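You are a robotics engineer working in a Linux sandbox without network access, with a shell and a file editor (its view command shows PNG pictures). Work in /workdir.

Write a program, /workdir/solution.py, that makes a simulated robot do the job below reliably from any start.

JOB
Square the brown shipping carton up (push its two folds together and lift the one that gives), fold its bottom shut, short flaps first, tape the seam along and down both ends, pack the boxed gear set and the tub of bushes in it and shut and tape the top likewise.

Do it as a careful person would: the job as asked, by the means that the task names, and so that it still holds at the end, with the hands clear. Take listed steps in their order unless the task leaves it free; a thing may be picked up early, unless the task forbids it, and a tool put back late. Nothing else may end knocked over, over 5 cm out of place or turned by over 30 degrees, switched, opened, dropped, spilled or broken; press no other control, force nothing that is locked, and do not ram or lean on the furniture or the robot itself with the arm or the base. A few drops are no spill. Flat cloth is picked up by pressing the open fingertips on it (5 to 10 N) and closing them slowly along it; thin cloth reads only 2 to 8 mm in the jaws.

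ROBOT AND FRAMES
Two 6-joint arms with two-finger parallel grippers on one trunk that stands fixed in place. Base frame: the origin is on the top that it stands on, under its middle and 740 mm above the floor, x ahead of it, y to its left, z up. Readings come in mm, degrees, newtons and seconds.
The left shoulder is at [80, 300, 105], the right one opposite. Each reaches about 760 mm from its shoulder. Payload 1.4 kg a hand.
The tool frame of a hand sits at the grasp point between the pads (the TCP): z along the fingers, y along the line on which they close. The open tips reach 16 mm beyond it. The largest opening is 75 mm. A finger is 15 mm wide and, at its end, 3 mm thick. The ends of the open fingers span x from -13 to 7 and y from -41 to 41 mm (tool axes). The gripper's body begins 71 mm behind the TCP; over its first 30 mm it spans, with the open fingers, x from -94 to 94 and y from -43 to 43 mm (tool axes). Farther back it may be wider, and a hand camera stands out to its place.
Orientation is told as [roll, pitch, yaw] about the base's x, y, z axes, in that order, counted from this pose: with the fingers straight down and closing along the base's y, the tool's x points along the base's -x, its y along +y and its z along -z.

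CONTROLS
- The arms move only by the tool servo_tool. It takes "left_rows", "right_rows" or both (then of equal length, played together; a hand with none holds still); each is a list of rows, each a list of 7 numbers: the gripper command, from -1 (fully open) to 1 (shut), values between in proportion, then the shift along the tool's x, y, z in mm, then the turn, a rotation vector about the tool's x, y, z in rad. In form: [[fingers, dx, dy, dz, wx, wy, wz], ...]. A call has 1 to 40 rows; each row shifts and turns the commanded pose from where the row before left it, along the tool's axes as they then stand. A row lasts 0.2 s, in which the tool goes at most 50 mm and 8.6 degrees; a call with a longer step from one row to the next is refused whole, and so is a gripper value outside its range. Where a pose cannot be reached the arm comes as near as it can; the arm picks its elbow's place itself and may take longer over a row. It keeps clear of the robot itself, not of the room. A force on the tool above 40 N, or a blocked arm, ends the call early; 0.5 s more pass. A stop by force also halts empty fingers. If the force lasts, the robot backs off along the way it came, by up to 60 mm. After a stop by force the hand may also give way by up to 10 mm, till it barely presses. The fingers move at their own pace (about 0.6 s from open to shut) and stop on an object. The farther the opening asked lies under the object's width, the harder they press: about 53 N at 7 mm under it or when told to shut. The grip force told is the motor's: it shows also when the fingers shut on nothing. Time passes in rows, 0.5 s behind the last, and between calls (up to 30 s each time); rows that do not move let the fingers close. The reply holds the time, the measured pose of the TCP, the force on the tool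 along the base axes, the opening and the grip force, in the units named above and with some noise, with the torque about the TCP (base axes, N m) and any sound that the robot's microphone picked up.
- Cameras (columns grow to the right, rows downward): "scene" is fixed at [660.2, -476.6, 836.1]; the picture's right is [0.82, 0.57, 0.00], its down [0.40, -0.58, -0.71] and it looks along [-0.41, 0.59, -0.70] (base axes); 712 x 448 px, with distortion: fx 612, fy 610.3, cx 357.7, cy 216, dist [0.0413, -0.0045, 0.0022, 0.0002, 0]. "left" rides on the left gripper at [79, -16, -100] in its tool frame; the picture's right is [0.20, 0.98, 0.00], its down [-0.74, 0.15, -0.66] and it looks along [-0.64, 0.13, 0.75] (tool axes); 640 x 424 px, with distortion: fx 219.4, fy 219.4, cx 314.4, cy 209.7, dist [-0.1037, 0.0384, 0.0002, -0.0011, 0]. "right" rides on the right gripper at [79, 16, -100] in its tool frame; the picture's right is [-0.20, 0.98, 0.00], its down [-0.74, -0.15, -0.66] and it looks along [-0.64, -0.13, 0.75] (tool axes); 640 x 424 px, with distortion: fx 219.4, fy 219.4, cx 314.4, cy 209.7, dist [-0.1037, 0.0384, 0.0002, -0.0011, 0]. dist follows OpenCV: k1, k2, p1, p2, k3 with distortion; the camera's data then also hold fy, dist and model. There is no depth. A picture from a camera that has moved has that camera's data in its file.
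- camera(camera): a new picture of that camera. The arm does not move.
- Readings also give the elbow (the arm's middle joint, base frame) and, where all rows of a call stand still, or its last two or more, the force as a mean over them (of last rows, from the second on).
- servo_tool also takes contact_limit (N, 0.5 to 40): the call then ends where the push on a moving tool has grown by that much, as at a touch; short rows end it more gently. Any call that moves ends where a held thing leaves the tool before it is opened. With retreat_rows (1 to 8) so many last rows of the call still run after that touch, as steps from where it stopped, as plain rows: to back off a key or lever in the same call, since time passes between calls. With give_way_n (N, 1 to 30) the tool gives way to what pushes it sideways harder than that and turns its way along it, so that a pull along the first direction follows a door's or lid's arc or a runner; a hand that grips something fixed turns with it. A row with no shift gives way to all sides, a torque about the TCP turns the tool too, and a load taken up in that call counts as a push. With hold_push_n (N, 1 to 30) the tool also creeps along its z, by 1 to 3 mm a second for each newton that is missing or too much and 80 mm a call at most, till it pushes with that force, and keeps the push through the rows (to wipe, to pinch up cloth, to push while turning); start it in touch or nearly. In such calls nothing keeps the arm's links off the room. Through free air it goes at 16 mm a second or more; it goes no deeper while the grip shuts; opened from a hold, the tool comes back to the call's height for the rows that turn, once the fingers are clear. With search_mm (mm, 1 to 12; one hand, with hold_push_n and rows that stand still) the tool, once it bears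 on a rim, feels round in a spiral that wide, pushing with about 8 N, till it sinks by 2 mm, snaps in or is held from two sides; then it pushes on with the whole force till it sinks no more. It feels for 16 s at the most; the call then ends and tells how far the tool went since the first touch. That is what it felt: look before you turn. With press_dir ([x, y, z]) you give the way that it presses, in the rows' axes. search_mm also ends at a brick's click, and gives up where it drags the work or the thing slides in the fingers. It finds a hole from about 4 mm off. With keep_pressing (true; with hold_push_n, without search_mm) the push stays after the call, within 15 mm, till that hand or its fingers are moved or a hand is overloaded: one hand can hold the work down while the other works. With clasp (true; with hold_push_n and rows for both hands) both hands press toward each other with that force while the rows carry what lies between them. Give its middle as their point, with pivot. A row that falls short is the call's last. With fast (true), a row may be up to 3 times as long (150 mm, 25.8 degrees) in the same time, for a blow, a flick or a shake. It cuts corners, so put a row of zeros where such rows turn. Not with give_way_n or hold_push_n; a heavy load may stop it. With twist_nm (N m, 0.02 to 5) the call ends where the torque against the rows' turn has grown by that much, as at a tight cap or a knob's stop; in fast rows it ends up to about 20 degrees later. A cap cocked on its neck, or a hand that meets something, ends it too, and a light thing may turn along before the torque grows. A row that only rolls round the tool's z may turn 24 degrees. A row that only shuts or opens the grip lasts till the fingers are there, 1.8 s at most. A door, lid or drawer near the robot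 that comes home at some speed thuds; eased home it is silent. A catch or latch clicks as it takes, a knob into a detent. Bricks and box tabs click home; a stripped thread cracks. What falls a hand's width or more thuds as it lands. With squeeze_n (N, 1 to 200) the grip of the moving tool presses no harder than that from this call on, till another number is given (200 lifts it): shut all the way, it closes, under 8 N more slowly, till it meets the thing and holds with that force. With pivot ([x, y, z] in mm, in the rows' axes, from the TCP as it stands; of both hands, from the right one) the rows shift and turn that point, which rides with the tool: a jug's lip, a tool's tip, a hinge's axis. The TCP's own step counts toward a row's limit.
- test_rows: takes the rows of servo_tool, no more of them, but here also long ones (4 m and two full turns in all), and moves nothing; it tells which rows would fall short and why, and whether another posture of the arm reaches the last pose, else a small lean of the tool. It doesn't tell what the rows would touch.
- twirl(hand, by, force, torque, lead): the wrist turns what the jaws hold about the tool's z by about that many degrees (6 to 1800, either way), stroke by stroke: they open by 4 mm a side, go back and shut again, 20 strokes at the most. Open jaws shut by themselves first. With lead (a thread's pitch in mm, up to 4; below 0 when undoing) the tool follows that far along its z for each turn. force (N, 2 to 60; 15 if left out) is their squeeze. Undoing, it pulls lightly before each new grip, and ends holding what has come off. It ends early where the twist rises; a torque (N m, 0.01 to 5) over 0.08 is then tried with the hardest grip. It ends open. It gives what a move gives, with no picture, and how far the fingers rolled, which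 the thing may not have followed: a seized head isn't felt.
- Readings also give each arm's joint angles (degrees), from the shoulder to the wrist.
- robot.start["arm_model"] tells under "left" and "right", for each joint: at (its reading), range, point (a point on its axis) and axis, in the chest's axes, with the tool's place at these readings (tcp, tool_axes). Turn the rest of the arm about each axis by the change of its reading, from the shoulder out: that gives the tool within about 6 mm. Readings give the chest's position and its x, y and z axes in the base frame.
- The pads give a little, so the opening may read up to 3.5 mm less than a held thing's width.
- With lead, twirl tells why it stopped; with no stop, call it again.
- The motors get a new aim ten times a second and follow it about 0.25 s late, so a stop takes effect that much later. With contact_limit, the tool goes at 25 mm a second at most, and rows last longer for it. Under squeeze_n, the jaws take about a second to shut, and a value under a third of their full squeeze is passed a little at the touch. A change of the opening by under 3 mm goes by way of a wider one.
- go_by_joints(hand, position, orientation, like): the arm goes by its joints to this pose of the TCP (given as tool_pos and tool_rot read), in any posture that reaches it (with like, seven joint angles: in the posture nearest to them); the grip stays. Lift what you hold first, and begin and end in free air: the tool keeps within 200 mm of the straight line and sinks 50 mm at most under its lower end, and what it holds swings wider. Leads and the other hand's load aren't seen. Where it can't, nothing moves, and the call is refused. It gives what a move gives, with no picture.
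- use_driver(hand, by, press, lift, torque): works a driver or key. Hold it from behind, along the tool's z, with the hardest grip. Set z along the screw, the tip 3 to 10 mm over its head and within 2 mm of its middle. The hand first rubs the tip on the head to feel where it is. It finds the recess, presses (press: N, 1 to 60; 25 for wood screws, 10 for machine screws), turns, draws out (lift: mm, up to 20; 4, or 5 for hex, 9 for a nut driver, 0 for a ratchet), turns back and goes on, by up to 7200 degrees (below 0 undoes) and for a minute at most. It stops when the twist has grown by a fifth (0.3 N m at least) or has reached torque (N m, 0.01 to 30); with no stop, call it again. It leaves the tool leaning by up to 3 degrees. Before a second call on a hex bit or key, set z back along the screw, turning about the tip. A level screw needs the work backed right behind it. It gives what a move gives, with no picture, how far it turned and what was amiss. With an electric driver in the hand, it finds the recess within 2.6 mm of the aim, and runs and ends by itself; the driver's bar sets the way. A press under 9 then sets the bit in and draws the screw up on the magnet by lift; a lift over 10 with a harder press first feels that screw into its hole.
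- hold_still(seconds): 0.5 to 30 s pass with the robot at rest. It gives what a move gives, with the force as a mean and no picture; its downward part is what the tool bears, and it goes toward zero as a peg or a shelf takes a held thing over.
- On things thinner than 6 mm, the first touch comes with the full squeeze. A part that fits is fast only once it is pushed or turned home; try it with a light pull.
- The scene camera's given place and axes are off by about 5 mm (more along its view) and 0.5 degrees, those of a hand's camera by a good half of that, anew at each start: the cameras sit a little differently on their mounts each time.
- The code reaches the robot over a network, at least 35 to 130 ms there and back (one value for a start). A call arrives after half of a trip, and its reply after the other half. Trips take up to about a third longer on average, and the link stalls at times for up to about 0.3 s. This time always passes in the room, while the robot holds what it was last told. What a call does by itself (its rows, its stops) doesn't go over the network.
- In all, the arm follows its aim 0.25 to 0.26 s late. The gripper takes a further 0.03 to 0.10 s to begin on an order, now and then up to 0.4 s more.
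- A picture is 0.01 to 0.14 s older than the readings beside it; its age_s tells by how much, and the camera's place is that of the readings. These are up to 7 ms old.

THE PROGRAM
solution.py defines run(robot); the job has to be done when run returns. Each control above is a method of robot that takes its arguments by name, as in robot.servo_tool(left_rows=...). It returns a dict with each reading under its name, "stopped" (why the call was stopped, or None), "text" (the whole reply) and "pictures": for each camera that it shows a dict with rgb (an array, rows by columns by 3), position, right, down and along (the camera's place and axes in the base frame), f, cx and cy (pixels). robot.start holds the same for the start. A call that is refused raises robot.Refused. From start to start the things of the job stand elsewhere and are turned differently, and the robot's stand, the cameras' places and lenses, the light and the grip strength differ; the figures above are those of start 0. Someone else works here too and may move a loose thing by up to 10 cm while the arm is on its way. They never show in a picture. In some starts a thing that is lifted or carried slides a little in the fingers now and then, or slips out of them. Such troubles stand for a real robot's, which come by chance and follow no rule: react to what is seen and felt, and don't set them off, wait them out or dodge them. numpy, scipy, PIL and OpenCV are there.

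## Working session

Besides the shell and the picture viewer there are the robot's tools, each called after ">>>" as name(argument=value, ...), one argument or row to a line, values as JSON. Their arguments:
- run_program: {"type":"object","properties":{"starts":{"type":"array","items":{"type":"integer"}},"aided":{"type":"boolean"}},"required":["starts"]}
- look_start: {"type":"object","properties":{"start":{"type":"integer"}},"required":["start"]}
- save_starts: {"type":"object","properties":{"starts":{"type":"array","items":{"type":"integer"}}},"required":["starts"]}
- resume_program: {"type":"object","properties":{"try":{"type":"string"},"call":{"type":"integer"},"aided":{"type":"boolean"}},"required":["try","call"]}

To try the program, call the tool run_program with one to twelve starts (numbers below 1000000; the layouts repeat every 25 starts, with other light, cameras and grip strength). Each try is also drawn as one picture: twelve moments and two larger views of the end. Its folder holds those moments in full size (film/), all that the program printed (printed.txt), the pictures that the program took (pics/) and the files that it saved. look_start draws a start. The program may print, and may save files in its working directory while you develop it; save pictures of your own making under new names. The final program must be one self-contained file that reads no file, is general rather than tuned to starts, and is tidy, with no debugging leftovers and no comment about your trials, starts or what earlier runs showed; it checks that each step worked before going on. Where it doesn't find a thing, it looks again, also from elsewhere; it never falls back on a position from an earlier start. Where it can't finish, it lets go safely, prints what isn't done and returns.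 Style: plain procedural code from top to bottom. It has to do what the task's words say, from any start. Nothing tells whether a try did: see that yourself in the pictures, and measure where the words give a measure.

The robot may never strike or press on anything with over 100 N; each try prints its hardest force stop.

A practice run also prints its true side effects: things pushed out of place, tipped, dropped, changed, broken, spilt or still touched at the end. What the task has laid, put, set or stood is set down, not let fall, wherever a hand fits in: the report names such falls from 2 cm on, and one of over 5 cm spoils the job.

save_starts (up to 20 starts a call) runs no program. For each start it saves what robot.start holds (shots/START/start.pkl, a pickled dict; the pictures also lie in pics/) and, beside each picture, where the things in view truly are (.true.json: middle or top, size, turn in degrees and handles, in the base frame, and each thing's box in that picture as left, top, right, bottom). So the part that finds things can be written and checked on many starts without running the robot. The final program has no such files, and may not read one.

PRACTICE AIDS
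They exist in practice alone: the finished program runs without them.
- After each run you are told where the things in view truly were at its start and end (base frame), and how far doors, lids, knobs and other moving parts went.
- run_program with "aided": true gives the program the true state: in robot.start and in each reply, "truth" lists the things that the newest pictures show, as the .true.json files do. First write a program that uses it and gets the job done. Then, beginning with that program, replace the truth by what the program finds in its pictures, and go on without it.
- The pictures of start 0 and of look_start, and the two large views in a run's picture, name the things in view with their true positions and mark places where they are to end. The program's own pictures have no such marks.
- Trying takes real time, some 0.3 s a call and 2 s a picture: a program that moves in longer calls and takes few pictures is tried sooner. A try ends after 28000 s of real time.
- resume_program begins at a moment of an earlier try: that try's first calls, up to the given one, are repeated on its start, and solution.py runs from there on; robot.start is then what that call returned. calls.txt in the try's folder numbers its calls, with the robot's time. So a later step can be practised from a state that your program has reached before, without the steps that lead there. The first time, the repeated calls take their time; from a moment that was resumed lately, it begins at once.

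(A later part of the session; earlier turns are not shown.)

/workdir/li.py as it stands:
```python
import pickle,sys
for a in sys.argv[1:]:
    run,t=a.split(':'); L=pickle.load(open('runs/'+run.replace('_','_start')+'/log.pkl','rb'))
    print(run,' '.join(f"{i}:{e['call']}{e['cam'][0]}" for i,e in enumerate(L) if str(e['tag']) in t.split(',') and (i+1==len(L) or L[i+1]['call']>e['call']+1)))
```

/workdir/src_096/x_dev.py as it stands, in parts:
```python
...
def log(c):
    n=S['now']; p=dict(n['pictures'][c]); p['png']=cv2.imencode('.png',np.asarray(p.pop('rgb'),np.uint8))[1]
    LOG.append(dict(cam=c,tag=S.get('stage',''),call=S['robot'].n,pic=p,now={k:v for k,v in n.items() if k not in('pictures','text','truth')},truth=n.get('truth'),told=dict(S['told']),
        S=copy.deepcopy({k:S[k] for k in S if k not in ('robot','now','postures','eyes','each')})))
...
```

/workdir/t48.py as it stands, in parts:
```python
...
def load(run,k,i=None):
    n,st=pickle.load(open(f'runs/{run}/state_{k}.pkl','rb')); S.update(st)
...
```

```bash
cd /workdir; cat src/p_job.py src/c_move.py
```

```text
# ---------------------------------------------------------------- the job

def plan_places():
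    """Choose where to square the carton (bench), turn it (stand), fold and pack it (nest) and tape it (station).

    These lie as far out as the table and the leaflet allow.
    """
    side = np.sign(S["box"]["T"][1, 0])

    def fits(T, a, b, bearing):
        rim = np.column_stack([at(T, border(a, b, 5)), np.zeros(32)])
        return block_gaps(rim, POLE + S["things"].get("leaflet", [])).min() > 12 and inside_table(at(T, [bearing, 0, 0])) > 0

    def gun_gets_by(station):
        things, wanted = S["things"], grips("gun", True)
        S["things"] = {"leaflet": things.get("leaflet", []), "carton": carton_blocks(bent(carton(shifted(station, 123 * EZ), 90), range(4), 55))}
        room_enough = best_grip("left", "gun", S["gun"], wanted)[1] > 2 or best_move("left", "gun", wanted, [])[0] > 9
        S["things"] = things
        return room_enough

    for t in (0, 0.15, 0.3, 0.45, 0.6, 0.8, 1):
        S["station"] = spot(250 - 48 * t, 92 + 54 * t, 40 + 7 * t)
        if fits(S["station"], END, WIDE / 2 + CARD, END) and (t > 0.5 or gun_gets_by(S["station"])):
            break
    S["nest"] = spot(250 - 48 * t, 92 - 4 * t, 42 + 2 * t)
    for x in np.arange(235, 199, -5):
        S["bench"] = spot(x, 30 * side, 90 * side)
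        if fits(S["bench"], (LONG + WIDE) / 2, HIGH / 2 + FLAP, 0) and inside_table([x + 75, 0, 0]) > 0:
            break
    S["stand"] = spot(x, 76, 90)
    S["work area"] = [block(S["bench"], [-315, -125, 0], [235, 125, 200]), block(np.eye(4), [90, -130, 0], [x + 160, 265, 200]),
                      block(S["station"], [-280, -45, 0], [0, 45, 200]), block(S["station"], [-130, -100, 0], [150, 100, 200])]
    S["packer"] = {"gear set": "left" if S["gear set"][1, 3] > 40 else "right", "tub": "left"}
    say('places', S["station"][:2, 3], x)  #D


def clear_table():
    """Put the goods out of the way, each in reach of the hand that will pack it."""
    plan_places()
    for name in sorted(GOODS, key=lambda name: max(best_grip(h, name, S[name], grips(name))[1] for h in HANDS) < 8):
        try:
            hand_to(S["packer"][name], name, grips(name, True), S["work area"])
        except NoWay:
            S["packer"][name] = OTHER[S["packer"][name]] if name == "gear set" else "left"
            hand_to(S["packer"][name], name, grips(name, name == "gear set"), S["work area"])


def square():
    for _ in range(9):
        box = observe()
        off = inv(low_fold(flat_at(S["bench"]))) @ low_fold(box)
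        far, angle = np.hypot(off[0, 3] - np.clip(off[0, 3], 0, 70 * (box["angle"] > 30)), off[1, 3]), abs(yaw_of(off))
        slack = 1 + (box["angle"] > 10)
        if box["angle"] > 73:
            return
        if far < 14 * slack and angle < 4.5 * slack:
            square_up()
        elif far < 60 and angle < 15:
            drag_flat(S["bench"], 2)
        else:
            drag_flat(shifted(S["bench"], -22 * EX), 1)
    raise Trouble("the walls do not stay up")


def bring_carton(place, within, degrees):
    """Carry the carton till it is seen at the place, and more exactly if the step has failed before."""
    if S["failures"]:
        within, degrees = 7.0, 2.5
    for _ in range(4):
        far, angle = apart(S["box"]["T"], brought_to(place))
        if far < within and angle < degrees:
            return
        carry(place)
        observe()
        within, degrees = within + 3, degrees + 1
    raise Trouble("the carton does not come to its place")


def stand_carton(up):
    """Turn the carton between the hands till its bottom (up is 1) or its top (-1) is up."""
    place = S["stand"]
    for _ in range(4):
        if up * S["box"]["T"][2, 2] > 0.5:
            return
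        bring_carton(place, 22, 5)
        before, axis = S["box"], up * S["box"]["T"][:3, 2]
        quarter_turn(-np.sign(axis[0]) if abs(axis[0]) > 0.5 else 1, place)
        observe([before])
    raise Trouble("the carton does not turn over")


def fold_shut(place, overbend):
    """Fold the side that is up shut, first the short flaps at the place; overbend tells how far they can be pushed in."""
    jams = overbend < 140
    for _ in range(8):
        short, long = (S["box"]["flaps"][list(flaps_on_top(pair).values())] for pair in ((0, 1), (2, 3)))
        if long.min() > 40:
            return
        if not S["taped"] and not 83 < S["box"]["angle"] < 104 and short.min() < 65:
            true_up(place)
        elif short.min() < 65 and long.max() < 20:
            bring_carton(place, *((14, 6) if jams else (25, 14)))
            fold_short(overbend)
        else:
            bring_carton(S["nest"], 14, 6)
            if jams and long.max() < 33:
                trap_short_flaps()
            else:
                fold_long()
                jams = True
        observe()
    raise Trouble("the flaps do not stay folded")


def fold_bottom():
    stand_carton(1)
    fold_shut(S["stand"], 150)


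def fold_top():
    observe()
    fold_shut(S["nest"], 128)


def tape():
    flaps = loose_flaps(S["box"])
    if flaps:
        bring_carton(S["station"], 10, 4)
        fetch("left", "gun", grips("gun", True))
        bring_gun()
        measure_grip()
        hold_flaps()
        shut, whole = S["box"], tape_seam()
        note_carton(bent(shut, flaps[:2], 90 if whole else 55))
        put("left", S["gun"])
        if not is_taped(shut, whole):
            raise Trouble("the tape does not lie along the seam and down both ends")
        S["taped"] += flaps
    return_gun()


def turn_over():
    stand_carton(-1)
    bring_carton(S["nest"], 14, 5)


def return_gun():
    place = S["gun's place"]
    far, angle = apart(S["gun"], place)
    if far > 25 or angle > 12:
        hand = "left" if place[1, 3] > 0 else "right"
        fetch(hand, "gun", [g for g in grips("gun") if grip_ease(hand, place @ g, "gun") > 8] or [best_grip(hand, "gun", place, grips("gun"))[0]])
        put(hand, place)


STEPS = [("find the things", look_round), ("clear the table's middle", clear_table), ("square the carton up", square),
         ("fold the bottom shut", fold_bottom), ("tape the bottom", tape), ("turn the carton over", turn_over),
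         ("pack the gear set", partial(pack, "gear set", 0)), ("pack the tub", partial(pack, "tub", 180)),
         ("fold the top shut", fold_top), ("tape the top", tape)]


def back_off(hand):
    """Draw the hand back from what it touches."""
    T, gap = aim(hand), room(hand)
    away = unit((T[:3, 3] - (S["box"]["T"][:3, 3] if "box" in S else 0)) * [1, 1, 0] + 20 * EZ)
    ways = [true_ik(hand, shifted(T, d * unit(way))) for d in (30, 60) for way in (away, away + EZ, EZ, EZ - T[:3, 2], -T[:3, 2])]
    best = max([S["aim"][hand]] + [q for q, spare in ways if spare > 0], key=lambda q: min(gap(q), 35))
    follow({hand: np.linspace(S["aim"][hand], best, 6)})


def let_go():
    """Free both hands, set down what they hold, and look again at all that may have moved."""
    attempt("ease off", partial(follow, {h: [S["aim"][h]] * 2 for h in HANDS}, {h: NO_PUSH for h in HANDS}))
    for hand in sorted(HANDS, key=lambda h: S["holds"][h] is not None):
        attempt("draw the %s hand back" % hand, partial(back_off, hand))
    for hand in HANDS:
        name = S["holds"][hand]
        if name and holds_on(hand):
            put(hand, S[name])
        elif name:
            release(hand, name)
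            seek(name)
    if "table" in S:
        observe()


def attempt(name, step):
    """Do a step; True if it worked."""
    try:
        step()
    except (Trouble, ValueError, S["robot"].Refused) as why:
        where()  #D
        print("Could not %s: %s" % (name, why))
        return False
    return True


def run(robot):
    begin(robot)
    draw_postures()
    for hand in HANDS:
        anchor(hand)
    for k, (name, step) in enumerate(STEPS):
        for S["failures"] in range(5):
            if attempt(name, step):
                break
            attempt("let go", let_go)
        else:
            print("Not done: " + ", ".join(name for name, _ in STEPS[k:]))
            break
    for hand in HANDS:
        attempt("take the %s hand clear" % hand, partial(travel, hand, HOME))

# ---------------------------------------------------------------- where the arms truly are

STIFFNESS = np.radians([80.0, 80.0, 80.0, 10.0, 10.0, 10.0])  # N m a degree
DRAG = np.array([0.33, 0.22, 0.27, 0.85, 0.9, 0.8])  # degrees by which a moving joint without load trails
MID_POSTURE = np.array([0.0, 0.0, 100.0, 70.0, 0.0, 0.0])


def nudge(x):
    """A small change of pose from three shifts (mm) and three turns (degrees)."""
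    return frame(x[:3], turn(np.radians(x[3:6])))


def joint_torques(hand, q, force, point=(0, 0, 0), torque=(0, 0, 0)):
    """Torques in the joints from a force (base axes) at a point of the tool."""
    T, p, a = chain(hand, q)
    return ((np.cross(at(T, point) - p, force) / 1000.0 + torque) * a).sum(1)


def weight_torques(hand, q):
    T, p, a = chain(hand, q)
    middles = np.array([p[0], (p[1] + p[2]) / 2, (p[2] + p[3]) / 2, (p[3] + p[4]) / 2 + 40 * a[4], p[4],
                        at(T, [-40, 0, -95])])
    weights = np.triu(np.tile([0.0, 11.8, 9.8, 4.4, 3.4, 6.9], (6, 1)))
    lever = weights @ middles - weights.sum(1)[:, None] * p
    return (lever[:, 0] * a[:, 1] - lever[:, 1] * a[:, 0]) / 1000.0


def error_terms(hand, q, trailing=np.zeros(6)):
    """What the joints' errors grow with: nothing, load, play, the last move's way, and the angle."""
    g = weight_torques(hand, q)
    return np.array([np.ones(6), g, np.tanh(g / 0.03), np.tanh(3 * trailing),
                     sin(q - MID_POSTURE), cos(q - MID_POSTURE) - 1])


def stand(hand, errors):
    return frame(foot(hand)) @ nudge(errors[6]) @ frame(-foot(hand))


def true_fk(hand, q, terms=None):
    errors, terms = S["errors"][hand], error_terms(hand, q) if terms is None else terms
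    return stand(hand, errors) @ fk(hand, q + (terms * errors[:6]).sum(0))


def true_ik(hand, T):
    errors = S["errors"][hand]
    q, spare = ik(hand, inv(stand(hand, errors)) @ T)
    q = q - (error_terms(hand, q) * errors[:6]).sum(0)
    return q, min(spare + 6.0, (q - Q_MIN).min(), (Q_MAX - q).min())


def tool(hand):
    q = joints(hand)
    return true_fk(hand, q, error_terms(hand, q, S["told"][hand] - q))


def aim(hand):
    return true_fk(hand, S["aim"][hand])


def opening(hand):
    return S["now"][hand + "_opening"]


# ---------------------------------------------------------------- moving

def take_over(hand):
    """Go on from the pose that is read, which the robot holds after a stop."""
    S["cmd"][hand] = read_pose(hand)
    S["told"][hand] = joints(hand)
    S["aim"][hand] = joints(hand)
    S["trim"][hand] = np.zeros(6)
    S["way"][hand] = np.zeros(6)
    S["push"][hand] = np.zeros(6)
    S["adrift"].add(hand)


def drag(hand, q):
    return DRAG + 0.145 * np.abs(weight_torques(hand, q) + lead(hand, q, S["push"][hand]) * STIFFNESS)


def lead(hand, q, push):
    """Degrees by which the command must lead q to bear the load and to give the push."""
    weight, middle = S["load"][hand]
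    torques = joint_torques(hand, q, weight * EZ, middle) + joint_torques(hand, q, push[:3], S["tip"][hand], push[3:])
    return torques / STIFFNESS - 0.03 * weight_torques(hand, q)


def send(told, **options):
    """Command lists of joint angles for one hand or both."""
    count = max(len(qs) for qs in told.values())
    last = {h: S["told"][h] for h in told}
    pose = {h: S["cmd"][h] for h in told}
    steps = []
    for k in range(count):
        goal = {h: np.clip(qs[min(k, len(qs) - 1)], Q_MIN + 2.5, Q_MAX - 2.5) for h, qs in told.items()}
        for parts in range(1, 60):
            qs = [{h: last[h] + (goal[h] - last[h]) * (i + 1) / parts for h in told} for i in range(parts)]
            poses = [{h: fk(h, q[h]) for h in told} for q in qs]
            far, angle = np.max([apart(a[h], b[h]) for a, b in zip([pose] + poses, poses) for h in told], axis=0)
            if far < 48 and angle < 8.3:
                break
        steps += zip(qs, poses)
        last, pose = goal, poses[-1]
    for k in range(0, len(steps), 40):
        rows = {h + "_rows": [] for h in told}
        for q, T in steps[k:k + 40]:
            for h in told:
                D = inv(S["cmd"][h]) @ T[h]
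                rows[h + "_rows"].append([1 - S["jaws"][h] / 37.5, *D[:3, 3].tolist(), *turn_vector(D[:3, :3]).tolist()])
                S["cmd"][h], S["told"][h] = T[h], q[h]
        S["now"] = S["robot"].servo_tool(**rows, **options)
        S["heard"] += "".join(line for line in S["now"]["text"].split("\n") if line.startswith("heard"))
        short = re.search(r"out of reach.*?row (\d+)", S["now"]["text"])
        if S["now"]["stopped"] or short:
            for h in told:
                take_over(h)
                if not S["now"]["stopped"]:
                    S["told"][h], S["cmd"][h] = (part[h] for part in steps[k + int(short[1]) - 1])
            raise Trouble("the robot stopped short (%s)" % (S["now"]["stopped"] or "out of reach"))


def follow(paths, pushes=None, relax=False):
    """Take the hands through lists of joint angles, leading them for friction, load and push.

    Relax takes the lead for friction off at the end, since an arm that rests far behind its command counts as blocked.
    """
    told = {}
    for h, path in paths.items():
        wanted = np.asarray((pushes or {}).get(h, S["push"][h]), float)
        wanted = np.pad(wanted, [(0, 0)] * (wanted.ndim - 1) + [(0, 6 - wanted.shape[-1])])
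        if wanted.ndim == 1:
            wanted = np.linspace(S["push"][h], wanted, len(path) + 1)[1:]
        told[h] = []
        for q, push in zip(path, wanted):
            S["way"][h] = np.clip(S["way"][h] + (q - S["aim"][h]) / 0.3, -1, 1)
            S["aim"][h], S["push"][h] = q, push
            told[h].append(q + drag(h, q) * S["way"][h] + S["trim"][h] + lead(h, q, push))
        if relax:
            told[h].append(told[h][-1] - 1.3 * drag(h, path[-1]) * S["way"][h])
    send(told)


def through(paths, pushes=None):
    """Take the hands through lists of tool poses."""
    solved = {h: [true_ik(h, T) for T in path] for h, path in paths.items()}
    if min(spare for path in solved.values() for _, spare in path) < -4:
        raise NoWay("a pose is out of reach")
    follow({h: [q for q, _ in path] for h, path in solved.items()}, pushes)


def straight(goals, step=25.0, pushes=None, least=1):
    """Move the tools in straight lines, by so many mm a row."""
    start = {h: aim(h) for h in goals}
    far, angle = np.max([apart(start[h], T) for h, T in goals.items()], axis=0)
    n = int(max(least, np.ceil(far / step), np.ceil(angle / min(7.0, step / 2))))
    through({h: [between(start[h], T, (i + 1) / n) for i in range(n)] for h, T in goals.items()}, pushes)


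def settle(*hands, within=1.5, tries=3):
    """Trim the commands till free hands rest where they are aimed."""
    for _ in range(tries):
        off = [h for h in hands if apart(fk(h, joints(h)) @ frame(S["tip"][h]), fk(h, S["aim"][h]) @ frame(S["tip"][h]))[0] > within]
        if not off:
            return
        for h in off:
            miss = S["aim"][h] - joints(h)
            way = np.where(np.abs(miss) > 0.12, np.sign(miss), S["way"][h])
            S["trim"][h] += np.clip(miss, -3, 3) * np.where(way * S["way"][h] > 0.9, 0.9, 0.3)
            S["way"][h] = way
        follow({h: [S["aim"][h]] for h in off})


def jaws(widths, **options):
    """Open or shut the fingers to these widths."""
    S["jaws"].update(widths)
    send({h: [S["told"][h]] * 2 for h in widths}, **options)


def wait(seconds):
    S["now"] = S["robot"].hold_still(seconds=seconds)


def begin(robot):
    S.update(robot=robot, now=robot.start, taped=[], fetched=[], heard="", adrift=set(), failures=0)
    for name in ("cmd", "told", "aim", "trim", "way", "push", "jaws", "load", "tip", "errors", "held", "things", "tint", "eyes", "holds"):
        S[name] = {}
    for h in HANDS:
        take_over(h)
        S["jaws"][h], S["load"][h], S["tip"][h] = 75.0, (0.0, np.zeros(3)), np.zeros(3)
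        S["errors"][h], S["held"][h], S["holds"][h] = np.zeros((8, 6)), np.zeros((0, 4)), None
    S["errors"]["scene"] = np.zeros(6)


def anchor(hand):
    """Make the robot's commanded pose a known one; close to the other arm that has to wait."""
    T = S["cmd"][hand]
    angles = Rotation.from_matrix(T[:3, :3] @ DOWN).as_euler("xyz", degrees=True)
    try:
        S["now"] = S["robot"].go_by_joints(hand=hand, position=T[:3, 3].tolist(), orientation=angles.tolist())
        S["adrift"].discard(hand)
    except S["robot"].Refused:
        S["adrift"].add(hand)
```

```bash
cd /workdir; cat src/d_plan.py; python3 li.py 098_111:4 | head -70
```

```text
# ---------------------------------------------------------------- keeping clear

POLE = drum(np.eye(4), 26, 0, 900, 4) + drum(np.eye(4), 45, 0, 90, 4) + [block(np.eye(4), [-70, -70, 600], [70, 70, 1200])]
HAND_BALLS = 2 * len(FINGER_BALLS) + len(PALM_BALLS)
FOREARM, UPPER_ARM, FIXED = -13, -9, -5  # where these parts begin among an arm's balls
RANDOM = np.random.default_rng(0)


def ball_gap(a, b):
    return (np.linalg.norm(a[:, None, :3] - b[None, :, :3], axis=2) - a[:, None, 3] - b[None, :, 3]).min()


def block_gaps(balls, blocks):
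    """For each ball, its distance from the nearest of the boxes."""
    T, half = np.array([b[0] for b in blocks]), np.array([b[1] for b in blocks])
    d = np.abs((balls[None, :, :3] - T[:, None, :3, 3]) @ T[:, :3, :3]) - half[:, None]
    return (np.linalg.norm(np.maximum(d, 0), axis=2) + np.minimum(d.max(2), 0)).min(0) - balls[:, 3]


def body(hand, q, width=None):
    """Balls where an arm truly is, and those of what it holds."""
    errors = S["errors"][hand]
    q, base = q + errors[0], stand(hand, errors)
    balls = arm_balls(hand, q, max(S["jaws"][hand], opening(hand)) if width is None else width)
    balls[:, :3] = at(base, balls[:, :3])
    held = S["held"][hand].copy()
    if len(held):
        held[:, :3] = at(base @ fk(hand, q), held[:, :3])
    return balls, held


def own_gap(balls):
    """How far a hand keeps from its own arm."""
    return min(ball_gap(balls[:HAND_BALLS + 2], balls[UPPER_ARM:]), ball_gap(balls[HAND_BALLS - 2:HAND_BALLS], balls[FOREARM:UPPER_ARM]))


def room(hand):
    """A function that tells how many mm an arm at given joint angles keeps from everything."""
    blocks = POLE + [b for thing in S["things"].values() for b in thing]
    mate = np.vstack(body(OTHER[hand], S["aim"][OTHER[hand]]))

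    def gap(q):
        balls, held = body(hand, q)
        moving = np.vstack([balls[:FIXED], held])
        return min(block_gaps(moving, blocks).min(), (moving[:, 2] - moving[:, 3]).min(), own_gap(balls),
                   ball_gap(held, balls[FOREARM:]) if len(held) else 1e3, ball_gap(moving, mate))

    return gap


def route(hand, start, goal, gap, margin):
    """Joint angles to pass on a free way from start to goal."""
    ends = [(q, gap(q)) for q in (start, goal)]

    def free(a, b):
        t, span = 0.0, np.abs(b - a) @ [8.0, 8.0, 8.0, 5.0, 4.0, 3.0] + 1e-6
        while t < 1:
            q = a + t * (b - a)
            need = min([margin] + [g - 3 + 0.5 * np.abs(q - end).max() for end, g in ends])
            spare = gap(q) - need
            if spare < 0 or np.abs(ik(hand, fk(hand, q))[0] - q).max() > 1:
                return False
            t += max(spare, 15.0) / span
        return True

    if free(start, goal):
        return [start, goal]
    low = np.array([min(start[0], goal[0]) - 35, -55, 50, -60, -65, -112])
    high = np.array([max(start[0], goal[0]) + 35, 45, 155, 84, 65, 112])
    trees = [[(start, -1)], [(goal, -1)]]
    for k in range(1500):
        tree, facing = trees[k % 2], trees[1 - k % 2]
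        target = np.clip(RANDOM.uniform(low, high), Q_MIN + 4, Q_MAX - 4)
        i = int(np.argmin([np.linalg.norm(q - target) for q, _ in tree]))
        new = tree[i][0] + (target - tree[i][0]) * min(1.0, RANDOM.uniform(10, 50) / np.linalg.norm(target - tree[i][0]))
        if not free(new, tree[i][0]):
            continue
        tree.append((new, i))
        j = int(np.argmin([np.linalg.norm(q - new) for q, _ in facing]))
        if free(new, facing[j][0]):
            halves = []
            for nodes, n in ((tree, len(tree) - 1), (facing, j)):
                halves.append([])
                while n >= 0:
                    halves[-1].append(nodes[n][0])
                    n = nodes[n][1]
            way = halves[k % 2][::-1] + halves[1 - k % 2]
            for _ in range(25):
                a, b = np.sort(RANDOM.uniform(0, len(way) - 1, 2))
                qa, qb = (way[int(t)] + t % 1 * (way[int(t) + 1] - way[int(t)]) for t in (a, b))
                if int(a) < int(b) and free(qa, qb):
                    way = way[:int(a) + 1] + [qa, qb] + way[int(b) + 1:]
            return way
    raise NoWay("the %s arm finds no free way" % hand)


def low_route(hand, start, goal, gap, margin):
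    """A route on which a load hangs under the wrist as far as there is room for that."""
    def sag(q):
        return apart(fk(hand, q), fk(hand, q + lead(hand, q, np.zeros(6))))[0]

    most = max(24, sag(start), sag(goal)) + 3
    with suppress(NoWay):
        return route(hand, start, goal, lambda q: min(gap(q), margin + 6 * (most - sag(q))), margin)
    return route(hand, start, goal, gap, margin)


def travel(hand, goal, margin=22.0, pace=1.0):
    """Take a hand through free air to a pose or to joint angles."""
    if np.ndim(goal) == 2:
        goal, spare = true_ik(hand, goal)
        if spare < -3:
            raise NoWay("a pose is out of the %s arm's reach" % hand)
    if hand in S["adrift"] or np.abs(joints(hand) - S["aim"][hand]).max() > 3.5:
        say('ANCHOR', hand, joints(hand) - S["aim"][hand])  #D
        anchor(hand)
    loaded = S["load"][hand][0] > 0
    way = (low_route if loaded else route)(hand, S["aim"][hand], goal, room(hand), margin)
    fine = np.vstack([np.linspace(a, b, int(np.abs(b - a).max() / 3) + 2) for a, b in zip(way, way[1:])])
    poses = [fk(hand, q) for q in fine]
    costs = np.array([apart(a, b) for a, b in zip(poses, poses[1:])]) / [36.0, 7.0]
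    rows = np.r_[0, np.cumsum(np.maximum(costs.max(1), np.abs(np.diff(fine, axis=0)).max(1) / 7.0) + 1e-9)] / pace
    steps = np.r_[0.45, np.ones(int(rows[-1])), 0.45, 0.15]
    marks = np.cumsum(steps) / steps.sum() * rows[-1]
    S["trim"][hand], S["push"][hand] = np.zeros(6), np.zeros(6)
    path = np.column_stack([np.interp(marks, rows, column) for column in fine.T])
    for part in np.array_split(path, 1 + loaded * len(path) // 32):
        follow({hand: part}, relax=loaded)


def lean(azimuth, tilt, roll):
    """Tool axes: the fingers tilt from straight down toward an azimuth; without roll the camera is on top."""
    return rz(azimuth) @ ry(-tilt) @ rz(180 + roll) @ DOWN


def tip_at(point, R):
    return frame(point, R) @ frame(-TIP)


def ease(hand, T, shapes, width=0.0, mate=None, ignore=None):
    """How well a pose at work suits an arm: the least of its clearances, in mm."""
    q, spare = true_ik(hand, T)
    balls, _ = body(hand, q, width)
    others = POLE + [b for name, thing in S["things"].items() if name not in ("carton", ignore) for b in thing]
    gaps = [2.0 * spare - 8, block_gaps(balls[:FIXED], others).min(), (balls[8:FIXED, 2] - balls[8:FIXED, 3]).min() + 8,
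            min(own_gap(balls), ball_gap(balls[:FIXED], balls[FIXED:] * [1, -1, 1, 1])) - 4]
    if shapes:
        gaps.append(block_gaps(balls[10:FIXED], shapes).min() + 8)
    if mate is not None:
        gaps.append(ball_gap(balls[:FIXED], mate) + 4)
    return np.array(gaps)


def touching(point, R, way):
    """The pose in which the fingertips, moving that way, just meet a face at the point."""
    corners = np.array([[x, y, 16.0] for x in (-12, 7) for y in (-3, 3)]) - TIP
    corners = corners @ R.T
    share = np.exp((corners @ way - (corners @ way).max()) / 1.5)
    return tip_at(point - share @ corners / share.sum(), R)


def easiest(hand, choices, path, shapes, width=0.0, mates=None, enough=20.0, least=-1e3):
    """The first choice whose path(choice) suits the arm well among the shapes at each pose, or else the best."""
    best = (-np.inf, None)
    for choice in choices:
        poses = path(choice)
        score = min(2.0 * ik(hand, T)[1] for T in poses)
        for T, near, mate in zip(poses, shapes, mates or [None] * len(poses)):
            if score > best[0]:
                score = min(score, ease(hand, T, near, width, mate).min())
        if score > best[0]:
            best = (score, choice)
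        if score > enough:
            break
    say('easiest', hand, round(best[0]), np.array(best[1]))  #D
    if best[0] < least:
        raise NoWay("the %s hand has no room" % hand)
    return best[1]


def leans(azimuths, tilts, rolls):
    """All blends of these angles, those that stand early in the lists first."""
    ranked = sorted(np.ndindex(len(azimuths), len(tilts), len(rolls)), key=sum)
    return [(azimuths[i], tilts[j], rolls[k]) for i, j, k in ranked]
098_111 69:276r 71:283s 73:289s 76:298l 78:305r 80:320s 83:330r 86:343r 89:354r 91:360s 93:368s 96:376l 98:383r 100:397s 103:407r 106:419r 109:430r 111:436s 113:445s 116:453l 118:459r 120:474s 123:484r 126:497r 128:502s 130:510s 133:517l 135:526r
```

```bash
cd /workdir; cat lib.py q.py; sed -n 1,141p src/x_dev.py; ls runs/098_start111 runs/098_start111/film
```

```text
import glob,pickle,numpy as np
for f in sorted(glob.glob('/workdir/src/[a-w]_*.py')): exec(open(f).read())
np.set_printoptions(suppress=True,precision=1,linewidth=200)
class Fake:
    Refused=KeyError
    def go_by_joints(s,**k): return s.start
    def __init__(s,k): s.start=pickle.load(open(f'/workdir/shots/{k}/start.pkl','rb'))
TIP=np.array([0,0,15.])
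def chk(h,T,w=0,ign=('arm','table')):
    q,sp=ik(h,T); return q.round(0),round(sp),round(room(h)(q))
begin(Fake(9))
import itertools
def search(h,pts,boxes,azs,tilts,rolls,width=0,top=6,daz=None):
    out=[]
    shapes=[carton_blocks(b) if isinstance(b,dict) else b for b in boxes]
    daz=daz if daz is not None else [0]*len(pts)
    for az,t,r in itertools.product(azs,tilts,rolls):
        worst=None
        for p,sh,d in zip(pts,shapes,daz):
            T=tip_at(p,lean(az+d,t,r))
            if ik(h,T)[1]<0: worst=None;break
            e=ease(h,T,sh,width); worst=e if worst is None else np.minimum(worst,e)
        if worst is not None: out.append((round(worst.min()),az,t,r,worst.round(0)))
    out.sort(key=lambda o:-o[0])
    for o in out[:top]: print('  ',h,*o)

def say(*a): print(*a)
import copy
def mkview(e,state=False):
    S['now']=e['now']; S['told']=e['told'] if 'told' in e else {h:ik(h,e['cmd'][h])[0] for h in HANDS}
    if 'png' in e['pic']: e['pic']['rgb']=cv2.imdecode(e['pic']['png'],1)
    if state: S.update(copy.deepcopy(e['S']))
    return new_view(e['cam'],e['pic'])
def draw(v,blocks,col=(0,255,0),im=None):
    im=v['rgb'].copy() if im is None else im
    for u in project(v,contours(v,blocks,True)[0]): cv2.circle(im,tuple(u.round().astype(int)),1,col,-1)
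    return im
from tools import sheet
import time
PAL={'table':(40,90,120),'card':(200,150,90),'white':(255,255,255),'red':(255,0,0),'orange':(255,140,0),'blue':(0,0,255)}
def classes(v):
    P=np.array([likeness(v,k) for k in PAL]); return (np.array(list(PAL.values()))[P.argmax(0)]*P.max(0)[...,None]).astype(np.uint8)
def crop(v,im,p,r,size=240):
    u=project(v,np.array(p,float)); k=size/2/(r*v['f']/np.linalg.norm(v['T'][:3,3]-p))
    return cv2.warpAffine(im,np.array([[k,0,size/2-k*u[0]],[0,k,size/2-k*u[1]]]),(size,size),flags=cv2.INTER_CUBIC),lambda P:(project(v,P)-u)*k+size/2
def cropdraw(v,p,r,blocks,size=240,more=None):
    im,f=crop(v,v['rgb'],p,r,size)
    for B,col in ((more,(255,0,255)),(blocks,(0,255,0))):
        if B is not None:
            for u in f(contours(v,B,True)[0]): cv2.circle(im,tuple(u.round().astype(int)),1,col,-1)
    return im
WALLS=['left','right','front','back']
def true_box_of(es,guess):
    T={}
    for e in es: T.update({t['name'].replace('brown shipping carton','c'):t for t in e['truth']})
    names=[f'c {w} wall' for w in WALLS]+[f'c {w} {e} flap' for e in ('bottom','top') for w in WALLS]; names[2]='c'
    a=2.; f=np.zeros(8)
    for n in names[:2]:
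        if n in T: a=T[n]['now']
    if names[3] in T: a=180-T[names[3]]['now']
    for k in range(8): f[k]=T[names[4+k]]['now'] if names[4+k] in T else (90 if guess['flaps'][k]>60 else 0)
    B=carton_blocks(carton(np.eye(4),a,f)); I=[i for i,n in enumerate(names) if n in T]
    P=np.array([B[i][0][:3,3] for i in I]); Q=np.array([T[names[i]]['centre'] for i in I])
    R=Rotation.align_vectors(Q-Q.mean(0),P-P.mean(0))[0].as_matrix()
    b=carton(frame(Q.mean(0)-R@P.mean(0),R),a,f)
    return min([b,spun(b)],key=lambda c:apart(c['T'],guess['T'])[1])
def groups(run):
    L=pickle.load(open(f'runs/{run}/log.pkl','rb')); G=[]
    for i,e in enumerate(L):
        e['i']=i
        if G and e['call']==G[-1][-1]['call']+1 and e['cam']!='scene': G[-1].append(e)
        else: G.append([e])
    return G
def err(b,t): return f"{(b['T']-t['T'])[:3,3].round(0)} {apart(b['T'],t['T'])[1]:.1f} a{b['angle']-t['angle']:.1f} {(b['flaps']-t['flaps']).round(0).astype(int)}"
# crops round the carton: q.py cols radius size RUN:i,j,k ...
from lib import *
import sys
ims=[];labs=[]
for a in sys.argv[4:]:
    run,I=a.split(':'); L=pickle.load(open('runs/'+run.replace('_','_start')+'/log.pkl','rb'))
    for i in eval('['+I+']'):
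        v=mkview(L[i],True); ims.append(crop(v,v['rgb'],S['box']['T'][:3,3]+[0,0,20],float(sys.argv[2]),int(sys.argv[3]))[0]); labs.append(f"{run} {i%len(L)} c{L[i]['call']}")
sheet(ims,int(sys.argv[1]),labels=labs)

import pickle, time, copy, sys, traceback
np.set_printoptions(suppress=True,linewidth=220,precision=1)
LOG=[]; OUT=open('out.txt','w')
def say(*a): print(*a,file=OUT); OUT.flush()
class Counted:
    def __init__(s,robot,n=0): s.r=robot; s.n=n; s.start=robot.start; s.Refused=robot.Refused; s.truth=robot.start.get('truth')
    def __getattr__(s,name):
        def f(**k):
            r=getattr(s.r,name)(**k); s.n+=1; s.truth=r.get('truth',s.truth)
            extra=[l for l in r['text'].split('\n') if not l.startswith(('t:','left_','right_','chest','left joints','right joints','stops so'))]
            extra=[l for l in extra if not ('rip' in l or 'snap' in l)]
            if extra and name!='camera': say('  !',s.n,str(extra)[:400])
            F=[round(float(np.linalg.norm(r.get(h+'_ft_force',0)))) for h in HANDS]
            if max(F)>25 and name!='camera': say('  F',s.n,F,[f.name for f in traceback.extract_stack() if f.name not in ('send','follow','through','straight','f')][-1])
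            return r
        return f
def mark(name):
    pickle.dump((S['robot'].n,{k:v for k,v in S.items() if k not in('robot',)}),open(f'state_{name}.pkl','wb')); say('MARK',name,'call',S['robot'].n,'t',S['now']['t'])
def restore(robot,path):
    n,st=pickle.load(open(path,'rb')); S['taped']=[]; S['fetched']=[]; S['failures']=0; S['adrift']=set(); S.update(st); 'station' in S and S.setdefault('nest',S['station']); S['robot']=Counted(robot,n)
def snap(*cams,tag=''):
    for c in cams:
        r=S['robot'].camera(camera=c); p=dict(r['pictures'][c])
        LOG.append(dict(cam=c,tag=tag,pic=p,now={k:v for k,v in S['now'].items() if k not in('pictures','text','truth')},truth=r.get('truth'),told=dict(S['told'])))
    return p
def dump(): pickle.dump(LOG,open('log.pkl','wb'))
def truth(): return {t['name'].replace('brown shipping carton','c'):t for t in S['robot'].truth}
def tell(tag=''):
    T=truth(); s=''
    for n in sorted(T):
        t=T[n]
        if 'now' in t and (abs(t['now'])>1 and 'back wall' not in n): s+=' '+''.join(w[0] for w in n.split()[1:])+'=%.1f'%t['now']
        elif n=='c' or (n=='red tape gun' and t['centre'][2]>32): s+=f" {n[:3]}{[int(x) for x in t['centre']]} y{t.get('yaw')} t{t.get('tilt')}"
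    say('   T',tag,s)
def show(h,tag=''):
    n=S['now']; tip=frame(S['tip'][h]); A=aim(h)@tip; T=tool(h)@tip
    extra=[l for l in n['text'].split('\n') if not l.startswith(('t:','left_','right_','chest','left joints','right joints','stops so'))]
    say(tag,S['robot'].n,n['t'],h[0],'aim',A[:3,3].round(0),'d',(T-A)[:3,3].round(1),'push',felt_push(h).round(1),n[h+'_opening'],extra or '')
def cal9():
    for h in HANDS:
        z=np.load(f'/workdir/v/cal9_{h}.npy').reshape(8,6); S['errors'][h]=z[[0,2,3,4,5,6,7,1]]
LIMIT=4000
def watchdog():
    import threading, os, faulthandler
    def bark():
        say('WATCHDOG'); faulthandler.dump_traceback(file=OUT); OUT.flush()
        try: dump()
        finally: os._exit(3)
    t=threading.Timer(LIMIT,bark); t.daemon=True; t.start(); return t
def run(robot):
    dog=watchdog(); t0=time.time()
    try: trial(robot)
    except Exception: where()
    dump(); dog.cancel(); import resource; u=resource.getrusage(0); say('real',round(time.time()-t0),'cpu',round(u.ru_utime),'MB',u.ru_maxrss//1000)
def ang():
    T=truth(); return [T[n]['now'] for n in ('c left wall','c right wall') if n in T][0]

WALLS=['left','right','front','back']
def true_box(T=None):
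    T=T or truth(); names=[f'c {w} wall' for w in WALLS]+[f'c {w} {e} flap' for e in ('bottom','top') for w in WALLS]; names[2]='c'
    old=S.setdefault('tb',dict(a=2.,f=np.zeros(8)))
    for n in names[:2]:
        if n in T: old['a']=T[n]['now']
    if names[3] in T: old['a']=180-T[names[3]]['now']
    for k in range(8):
        if names[4+k] in T: old['f'][k]=T[names[4+k]]['now']
    B=carton_blocks(carton(np.eye(4),old['a'],old['f'])); I=[i for i,n in enumerate(names) if n in T]
    P=np.array([B[i][0][:3,3] for i in I]); Q=np.array([T[names[i]]['centre'] for i in I])
    R=Rotation.align_vectors(Q-Q.mean(0),P-P.mean(0))[0].as_matrix()
    return carton(frame(Q.mean(0)-R@P.mean(0),R),old['a'],old['f'])
def like(b,guess):
    return min([b,spun(b)],key=lambda c:apart(c['T'],guess['T'])[1])
def tell(tag=''):
    b=true_box(); b=like(b,S['box']) if 'box' in S else b
    e=Rotation.from_matrix(b['T'][:3,:3]).as_euler('xyz',degrees=True)
    say('   T',tag,b['T'][:3,3].round(0),'rpy',e.round(0),'a',round(b['angle'],1),b['flaps'].round(0))
def true_find(guess=None):
    return note_carton(like(true_box(),guess or S['box']))
_through=through
def through(paths,pushes=None,**o):
    n=max(len(p) for p in paths.values()); m=S.get('split')
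    if not m or n<=m+2: return _through(paths,pushes,**o)
    for i in range(0,n,m):
        ok=_through({h:p[i:i+m] for h,p in paths.items()},pushes and {h:(p[i:i+m] if np.ndim(p)==2 else p) for h,p in pushes.items()},**o)
        S.get('each',lambda:[show(h,' .') for h in paths])()
        [snap(c) for c in S.get('cams',['scene'])]; tell()
    return ok
def onwalls(pair=(0,1)):
    b=like(true_box(),S['box'])
    say('  on',*[at(inv(wall_frames(b)[k]),tip(h)).round(0) for h,k in facing_walls(b,pair).items()])
def gun(h='left'):
    T=truth(); t=T.get('red tape gun')
    if t:
        G=tool(h)@inv(S['grip']); say('   G centre',at(inv(G),t['centre']).round(0),'handle',at(inv(G),t['handles'][0]).round(0),'torques',(felt_torques(h)*100).round(0))
def others():
    for n,t in truth().items():
        if not n.startswith(('c','blue','boxed','tub','red tape gun')): say('   O',t)
def true_grip(h='left'):
    t=truth()['red tape gun']; G=tool(h)@inv(S['grip']); c=at(inv(G),t['centre']); d=c-at(inv(G),t['handles'][0])
    R=ry(atan2(-d[2],d[0])); in_hand(h,inv(frame(c-R@[0,0,29],R))@S['grip'])
def log(c):
    n=S['now']; p=dict(n['pictures'][c]); p['png']=cv2.imencode('.png',np.asarray(p.pop('rgb'),np.uint8))[1]
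    LOG.append(dict(cam=c,tag=S.get('stage',''),call=S['robot'].n,pic=p,now={k:v for k,v in n.items() if k not in('pictures','text','truth')},truth=n.get('truth'),told=dict(S['told']),
        S=copy.deepcopy({k:S[k] for k in S if k not in ('robot','now','postures','eyes','each')})))
def snap(*cams,tag=''): return take(*cams)


def judge(b,share):
    if b is None: return say('   V none')
    t=like(true_box(),b); 
    say('   V',round(share,2),b['T'][:3,3].round(0),'yaw',round(yaw_of(b['T'])),'a',round(b['angle']),b['flaps'].round(0),'| err',(b['T']-t['T'])[:3,3].round(0),round(apart(b['T'],t['T'])[1],1),round(b['angle']-t['angle'],1),(b['flaps']-t['flaps']).round(0).astype(int))
def steps(robot,first=0,last=99,state=None,tries=5):
    if state is True: pass
    elif state: restore(robot,f'/workdir/runs/{state}/state_{first}.pkl')
    else:
        begin(Counted(robot)); draw_postures()
        for h in HANDS: anchor(h)
    for k,(name,step) in list(enumerate(STEPS))[first:last]:
        S['stage']=k
        for S["failures"] in range(tries):
            if attempt(name,step): break
            if tries>1: attempt("let go", let_go)
        else: return
        mark(k+1)
    if last==99:
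        for hand in HANDS: attempt("clear", partial(travel, hand, HOME))
        take('scene'); tell()


def where():
    e=sys.exc_info(); say('EXC',repr(e[1])[:200],' > '.join(f'{f.name}:{f.lineno}' for f in traceback.extract_tb(e[2])[-9:]))


def restore_log(robot,run,k,call):
    restore(robot,f'/workdir/runs/{run}/state_{k}.pkl')
    e=[e for e in pickle.load(open(f'/workdir/runs/{run}/log.pkl','rb')) if e['call']==call][0]
    S.update(e['S']); S['now']={**e['now'],**robot.start}; S['robot'].n=call
    if 'aim' in e['S']: return
    for h in HANDS:
        take_over(h); S['told'][h]=e['told'][h]; S['cmd'][h]=fk(h,e['told'][h]); S['jaws'][h]=opening(h)
runs/098_start111:
calls.txt
film
film.png
log.pkl
out.txt
pics
printed.txt
solution.py
state_1.pkl
state_2.pkl
state_3.pkl
state_4.pkl

runs/098_start111/film:
00_0s.png
01_92s.png
02_168s.png
03_288s.png
04_461s.png
05_570s.png
06_685s.png
07_786s.png
08_892s.png
09_958s.png
10_1003s.png
11_1070s.png
```

```bash
cd /workdir; python3 - <<'E'
import pickle
L=pickle.load(open('runs/098_start111/log.pkl','rb'))
for i in range(76,82): print(i,L[i]['cam'],L[i]['call'])
E
python3 q.py 2 330 600 098_111:77,78; grep -n "FINGER_BALLS\|PALM_BALLS\|def arm_balls" -A6 src/a_base.py | head -60; sed -n 300,312p runs/098_start111/calls.txt | cut -c1-200
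```

```text
76 left 298
77 scene 304
78 right 305
79 left 319
80 scene 320
81 scene 328
300 608.1 s servo_tool
301 608.9 s servo_tool
302 611.0 s servo_tool
303 612.0 s servo_tool
304 612.1 s camera
305 612.2 s camera
306 613.3 s servo_tool
307 614.1 s servo_tool
308 615.6 s servo_tool
309 617.1 s servo_tool
310 618.9 s servo_tool
311 620.2 s servo_tool
312 622.0 s servo_tool
```

View /workdir/v/a.png

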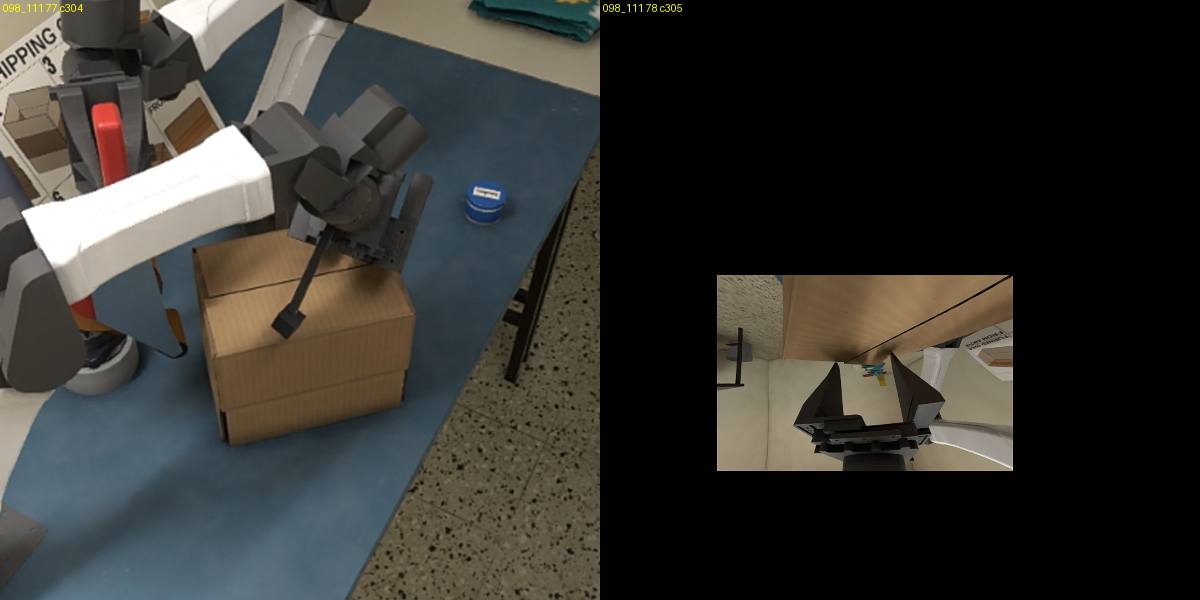

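```bash
cd /workdir; grep -n "FINGER_BALLS =\|PALM_BALLS =\|def arm_balls" -A9 src/*.py | cut -c1-220 | head -60; grep -l "meet the other arm" runs/*/out.txt | wc -l; grep -h -A1 "meet the other arm" runs/0[789]*/out.txt | grep EXC | sed 's/:[0-9]*//g' | cut -c50-170 | sort | uniq -c | sort -rn | head -20
```

```text
src/b_see.py:4:FINGER_BALLS = np.array([[0, 1.5, 12, 4], [-3, 3, 0, 7], [-2, 6, -15, 9], [-16, 5, -13, 8], [-2, 10, -32, 12],
src/b_see.py-5-                         [-24, 9, -30, 11], [-2, 13, -50, 14], [-26, 13, -50, 14], [-50, 13, -54, 13],
src/b_see.py-6-                         [-76, 13, -62, 13]])
src/b_see.py:7:PALM_BALLS = np.array([[-22, 22, -82, 24], [-22, -22, -82, 24], [-66, 22, -84, 26], [-66, -22, -84, 26],
src/b_see.py-8-                       [-44, 0, -112, 32], [-44, 0, -150, 31], [-44, 0, -180, 31], [-82, 0, -112, 21],
src/b_see.py-9-                       [10, -7, -115, 9], [35, -10, -115, 9], [58, -13, -112, 9], [82, -16, -108, 19]], float)
src/b_see.py-10-
src/b_see.py-11-
src/b_see.py-12-def hand_balls(hand, T, opening):
src/b_see.py-13-    """Balls (x, y, z, radius) that cover a hand, fingers first."""
src/b_see.py-14-    finger = FINGER_BALLS + [0, opening / 2, 0, 0]
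src/b_see.py-15-    both = np.stack([finger, finger * [1, -1, 1, 1]], 1).reshape(-1, 4)
src/b_see.py-16-    balls = np.vstack([both, PALM_BALLS * [1, SIDE[hand], 1, 1]])
--
src/b_see.py:20:def arm_balls(hand, q, opening):
src/b_see.py-21-    """Balls that cover an arm, hand first."""
src/b_see.py-22-    T, p, a = chain(hand, q)
src/b_see.py-23-    back = rz(q[0]) @ ry(q[1] + q[2]) @ (-60.0 * EX)
src/b_see.py-24-    balls = [[*(p[4] + 62 * a[4]), 36], [*(p[3] + 25 * a[4] + 0.3 * (p[4] - p[3])), 36], [*p[3], 42]]
src/b_see.py-25-    balls += [[*(p[3] + t * (p[2] + back - p[3])), 35] for t in (0.2, 0.4, 0.6, 0.8)]
src/b_see.py-26-    balls += [[*(p[2] + 0.2 * back), 50]]
src/b_see.py-27-    balls += [[*(p[2] + t * (p[1] - p[2])), 38] for t in (0.2, 0.4, 0.6, 0.8)]
src/b_see.py-28-    balls += [[*p[1], 45], [*(p[0] - 60 * EZ), 42], [*(p[0] + [0, 75, -70]), 48], [*(p[0] + [0, -75, -70]), 48]]
src/b_see.py-29-    return np.vstack([hand_balls(hand, T, opening), balls])
8
      5 h)') tape > tape_seam > tape_near_end > roll > straight > through > through > follow > send
      1 h)') attempt > tape > pick > hover_over > travel > follow > send
      1 h)') attempt > let_go > seek > watch > go_to_best > travel > follow > send
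      1 h)') attempt > let_go > observe > watch > go_to_best > travel > follow > send
      1 h)') attempt > let_go > back_off > follow > send
      1 h)') attempt > fold_top > fold_shut > trap_short_flaps > meet_flaps > travel > follow > send
      1 h)') attempt > back_off > follow > send
```

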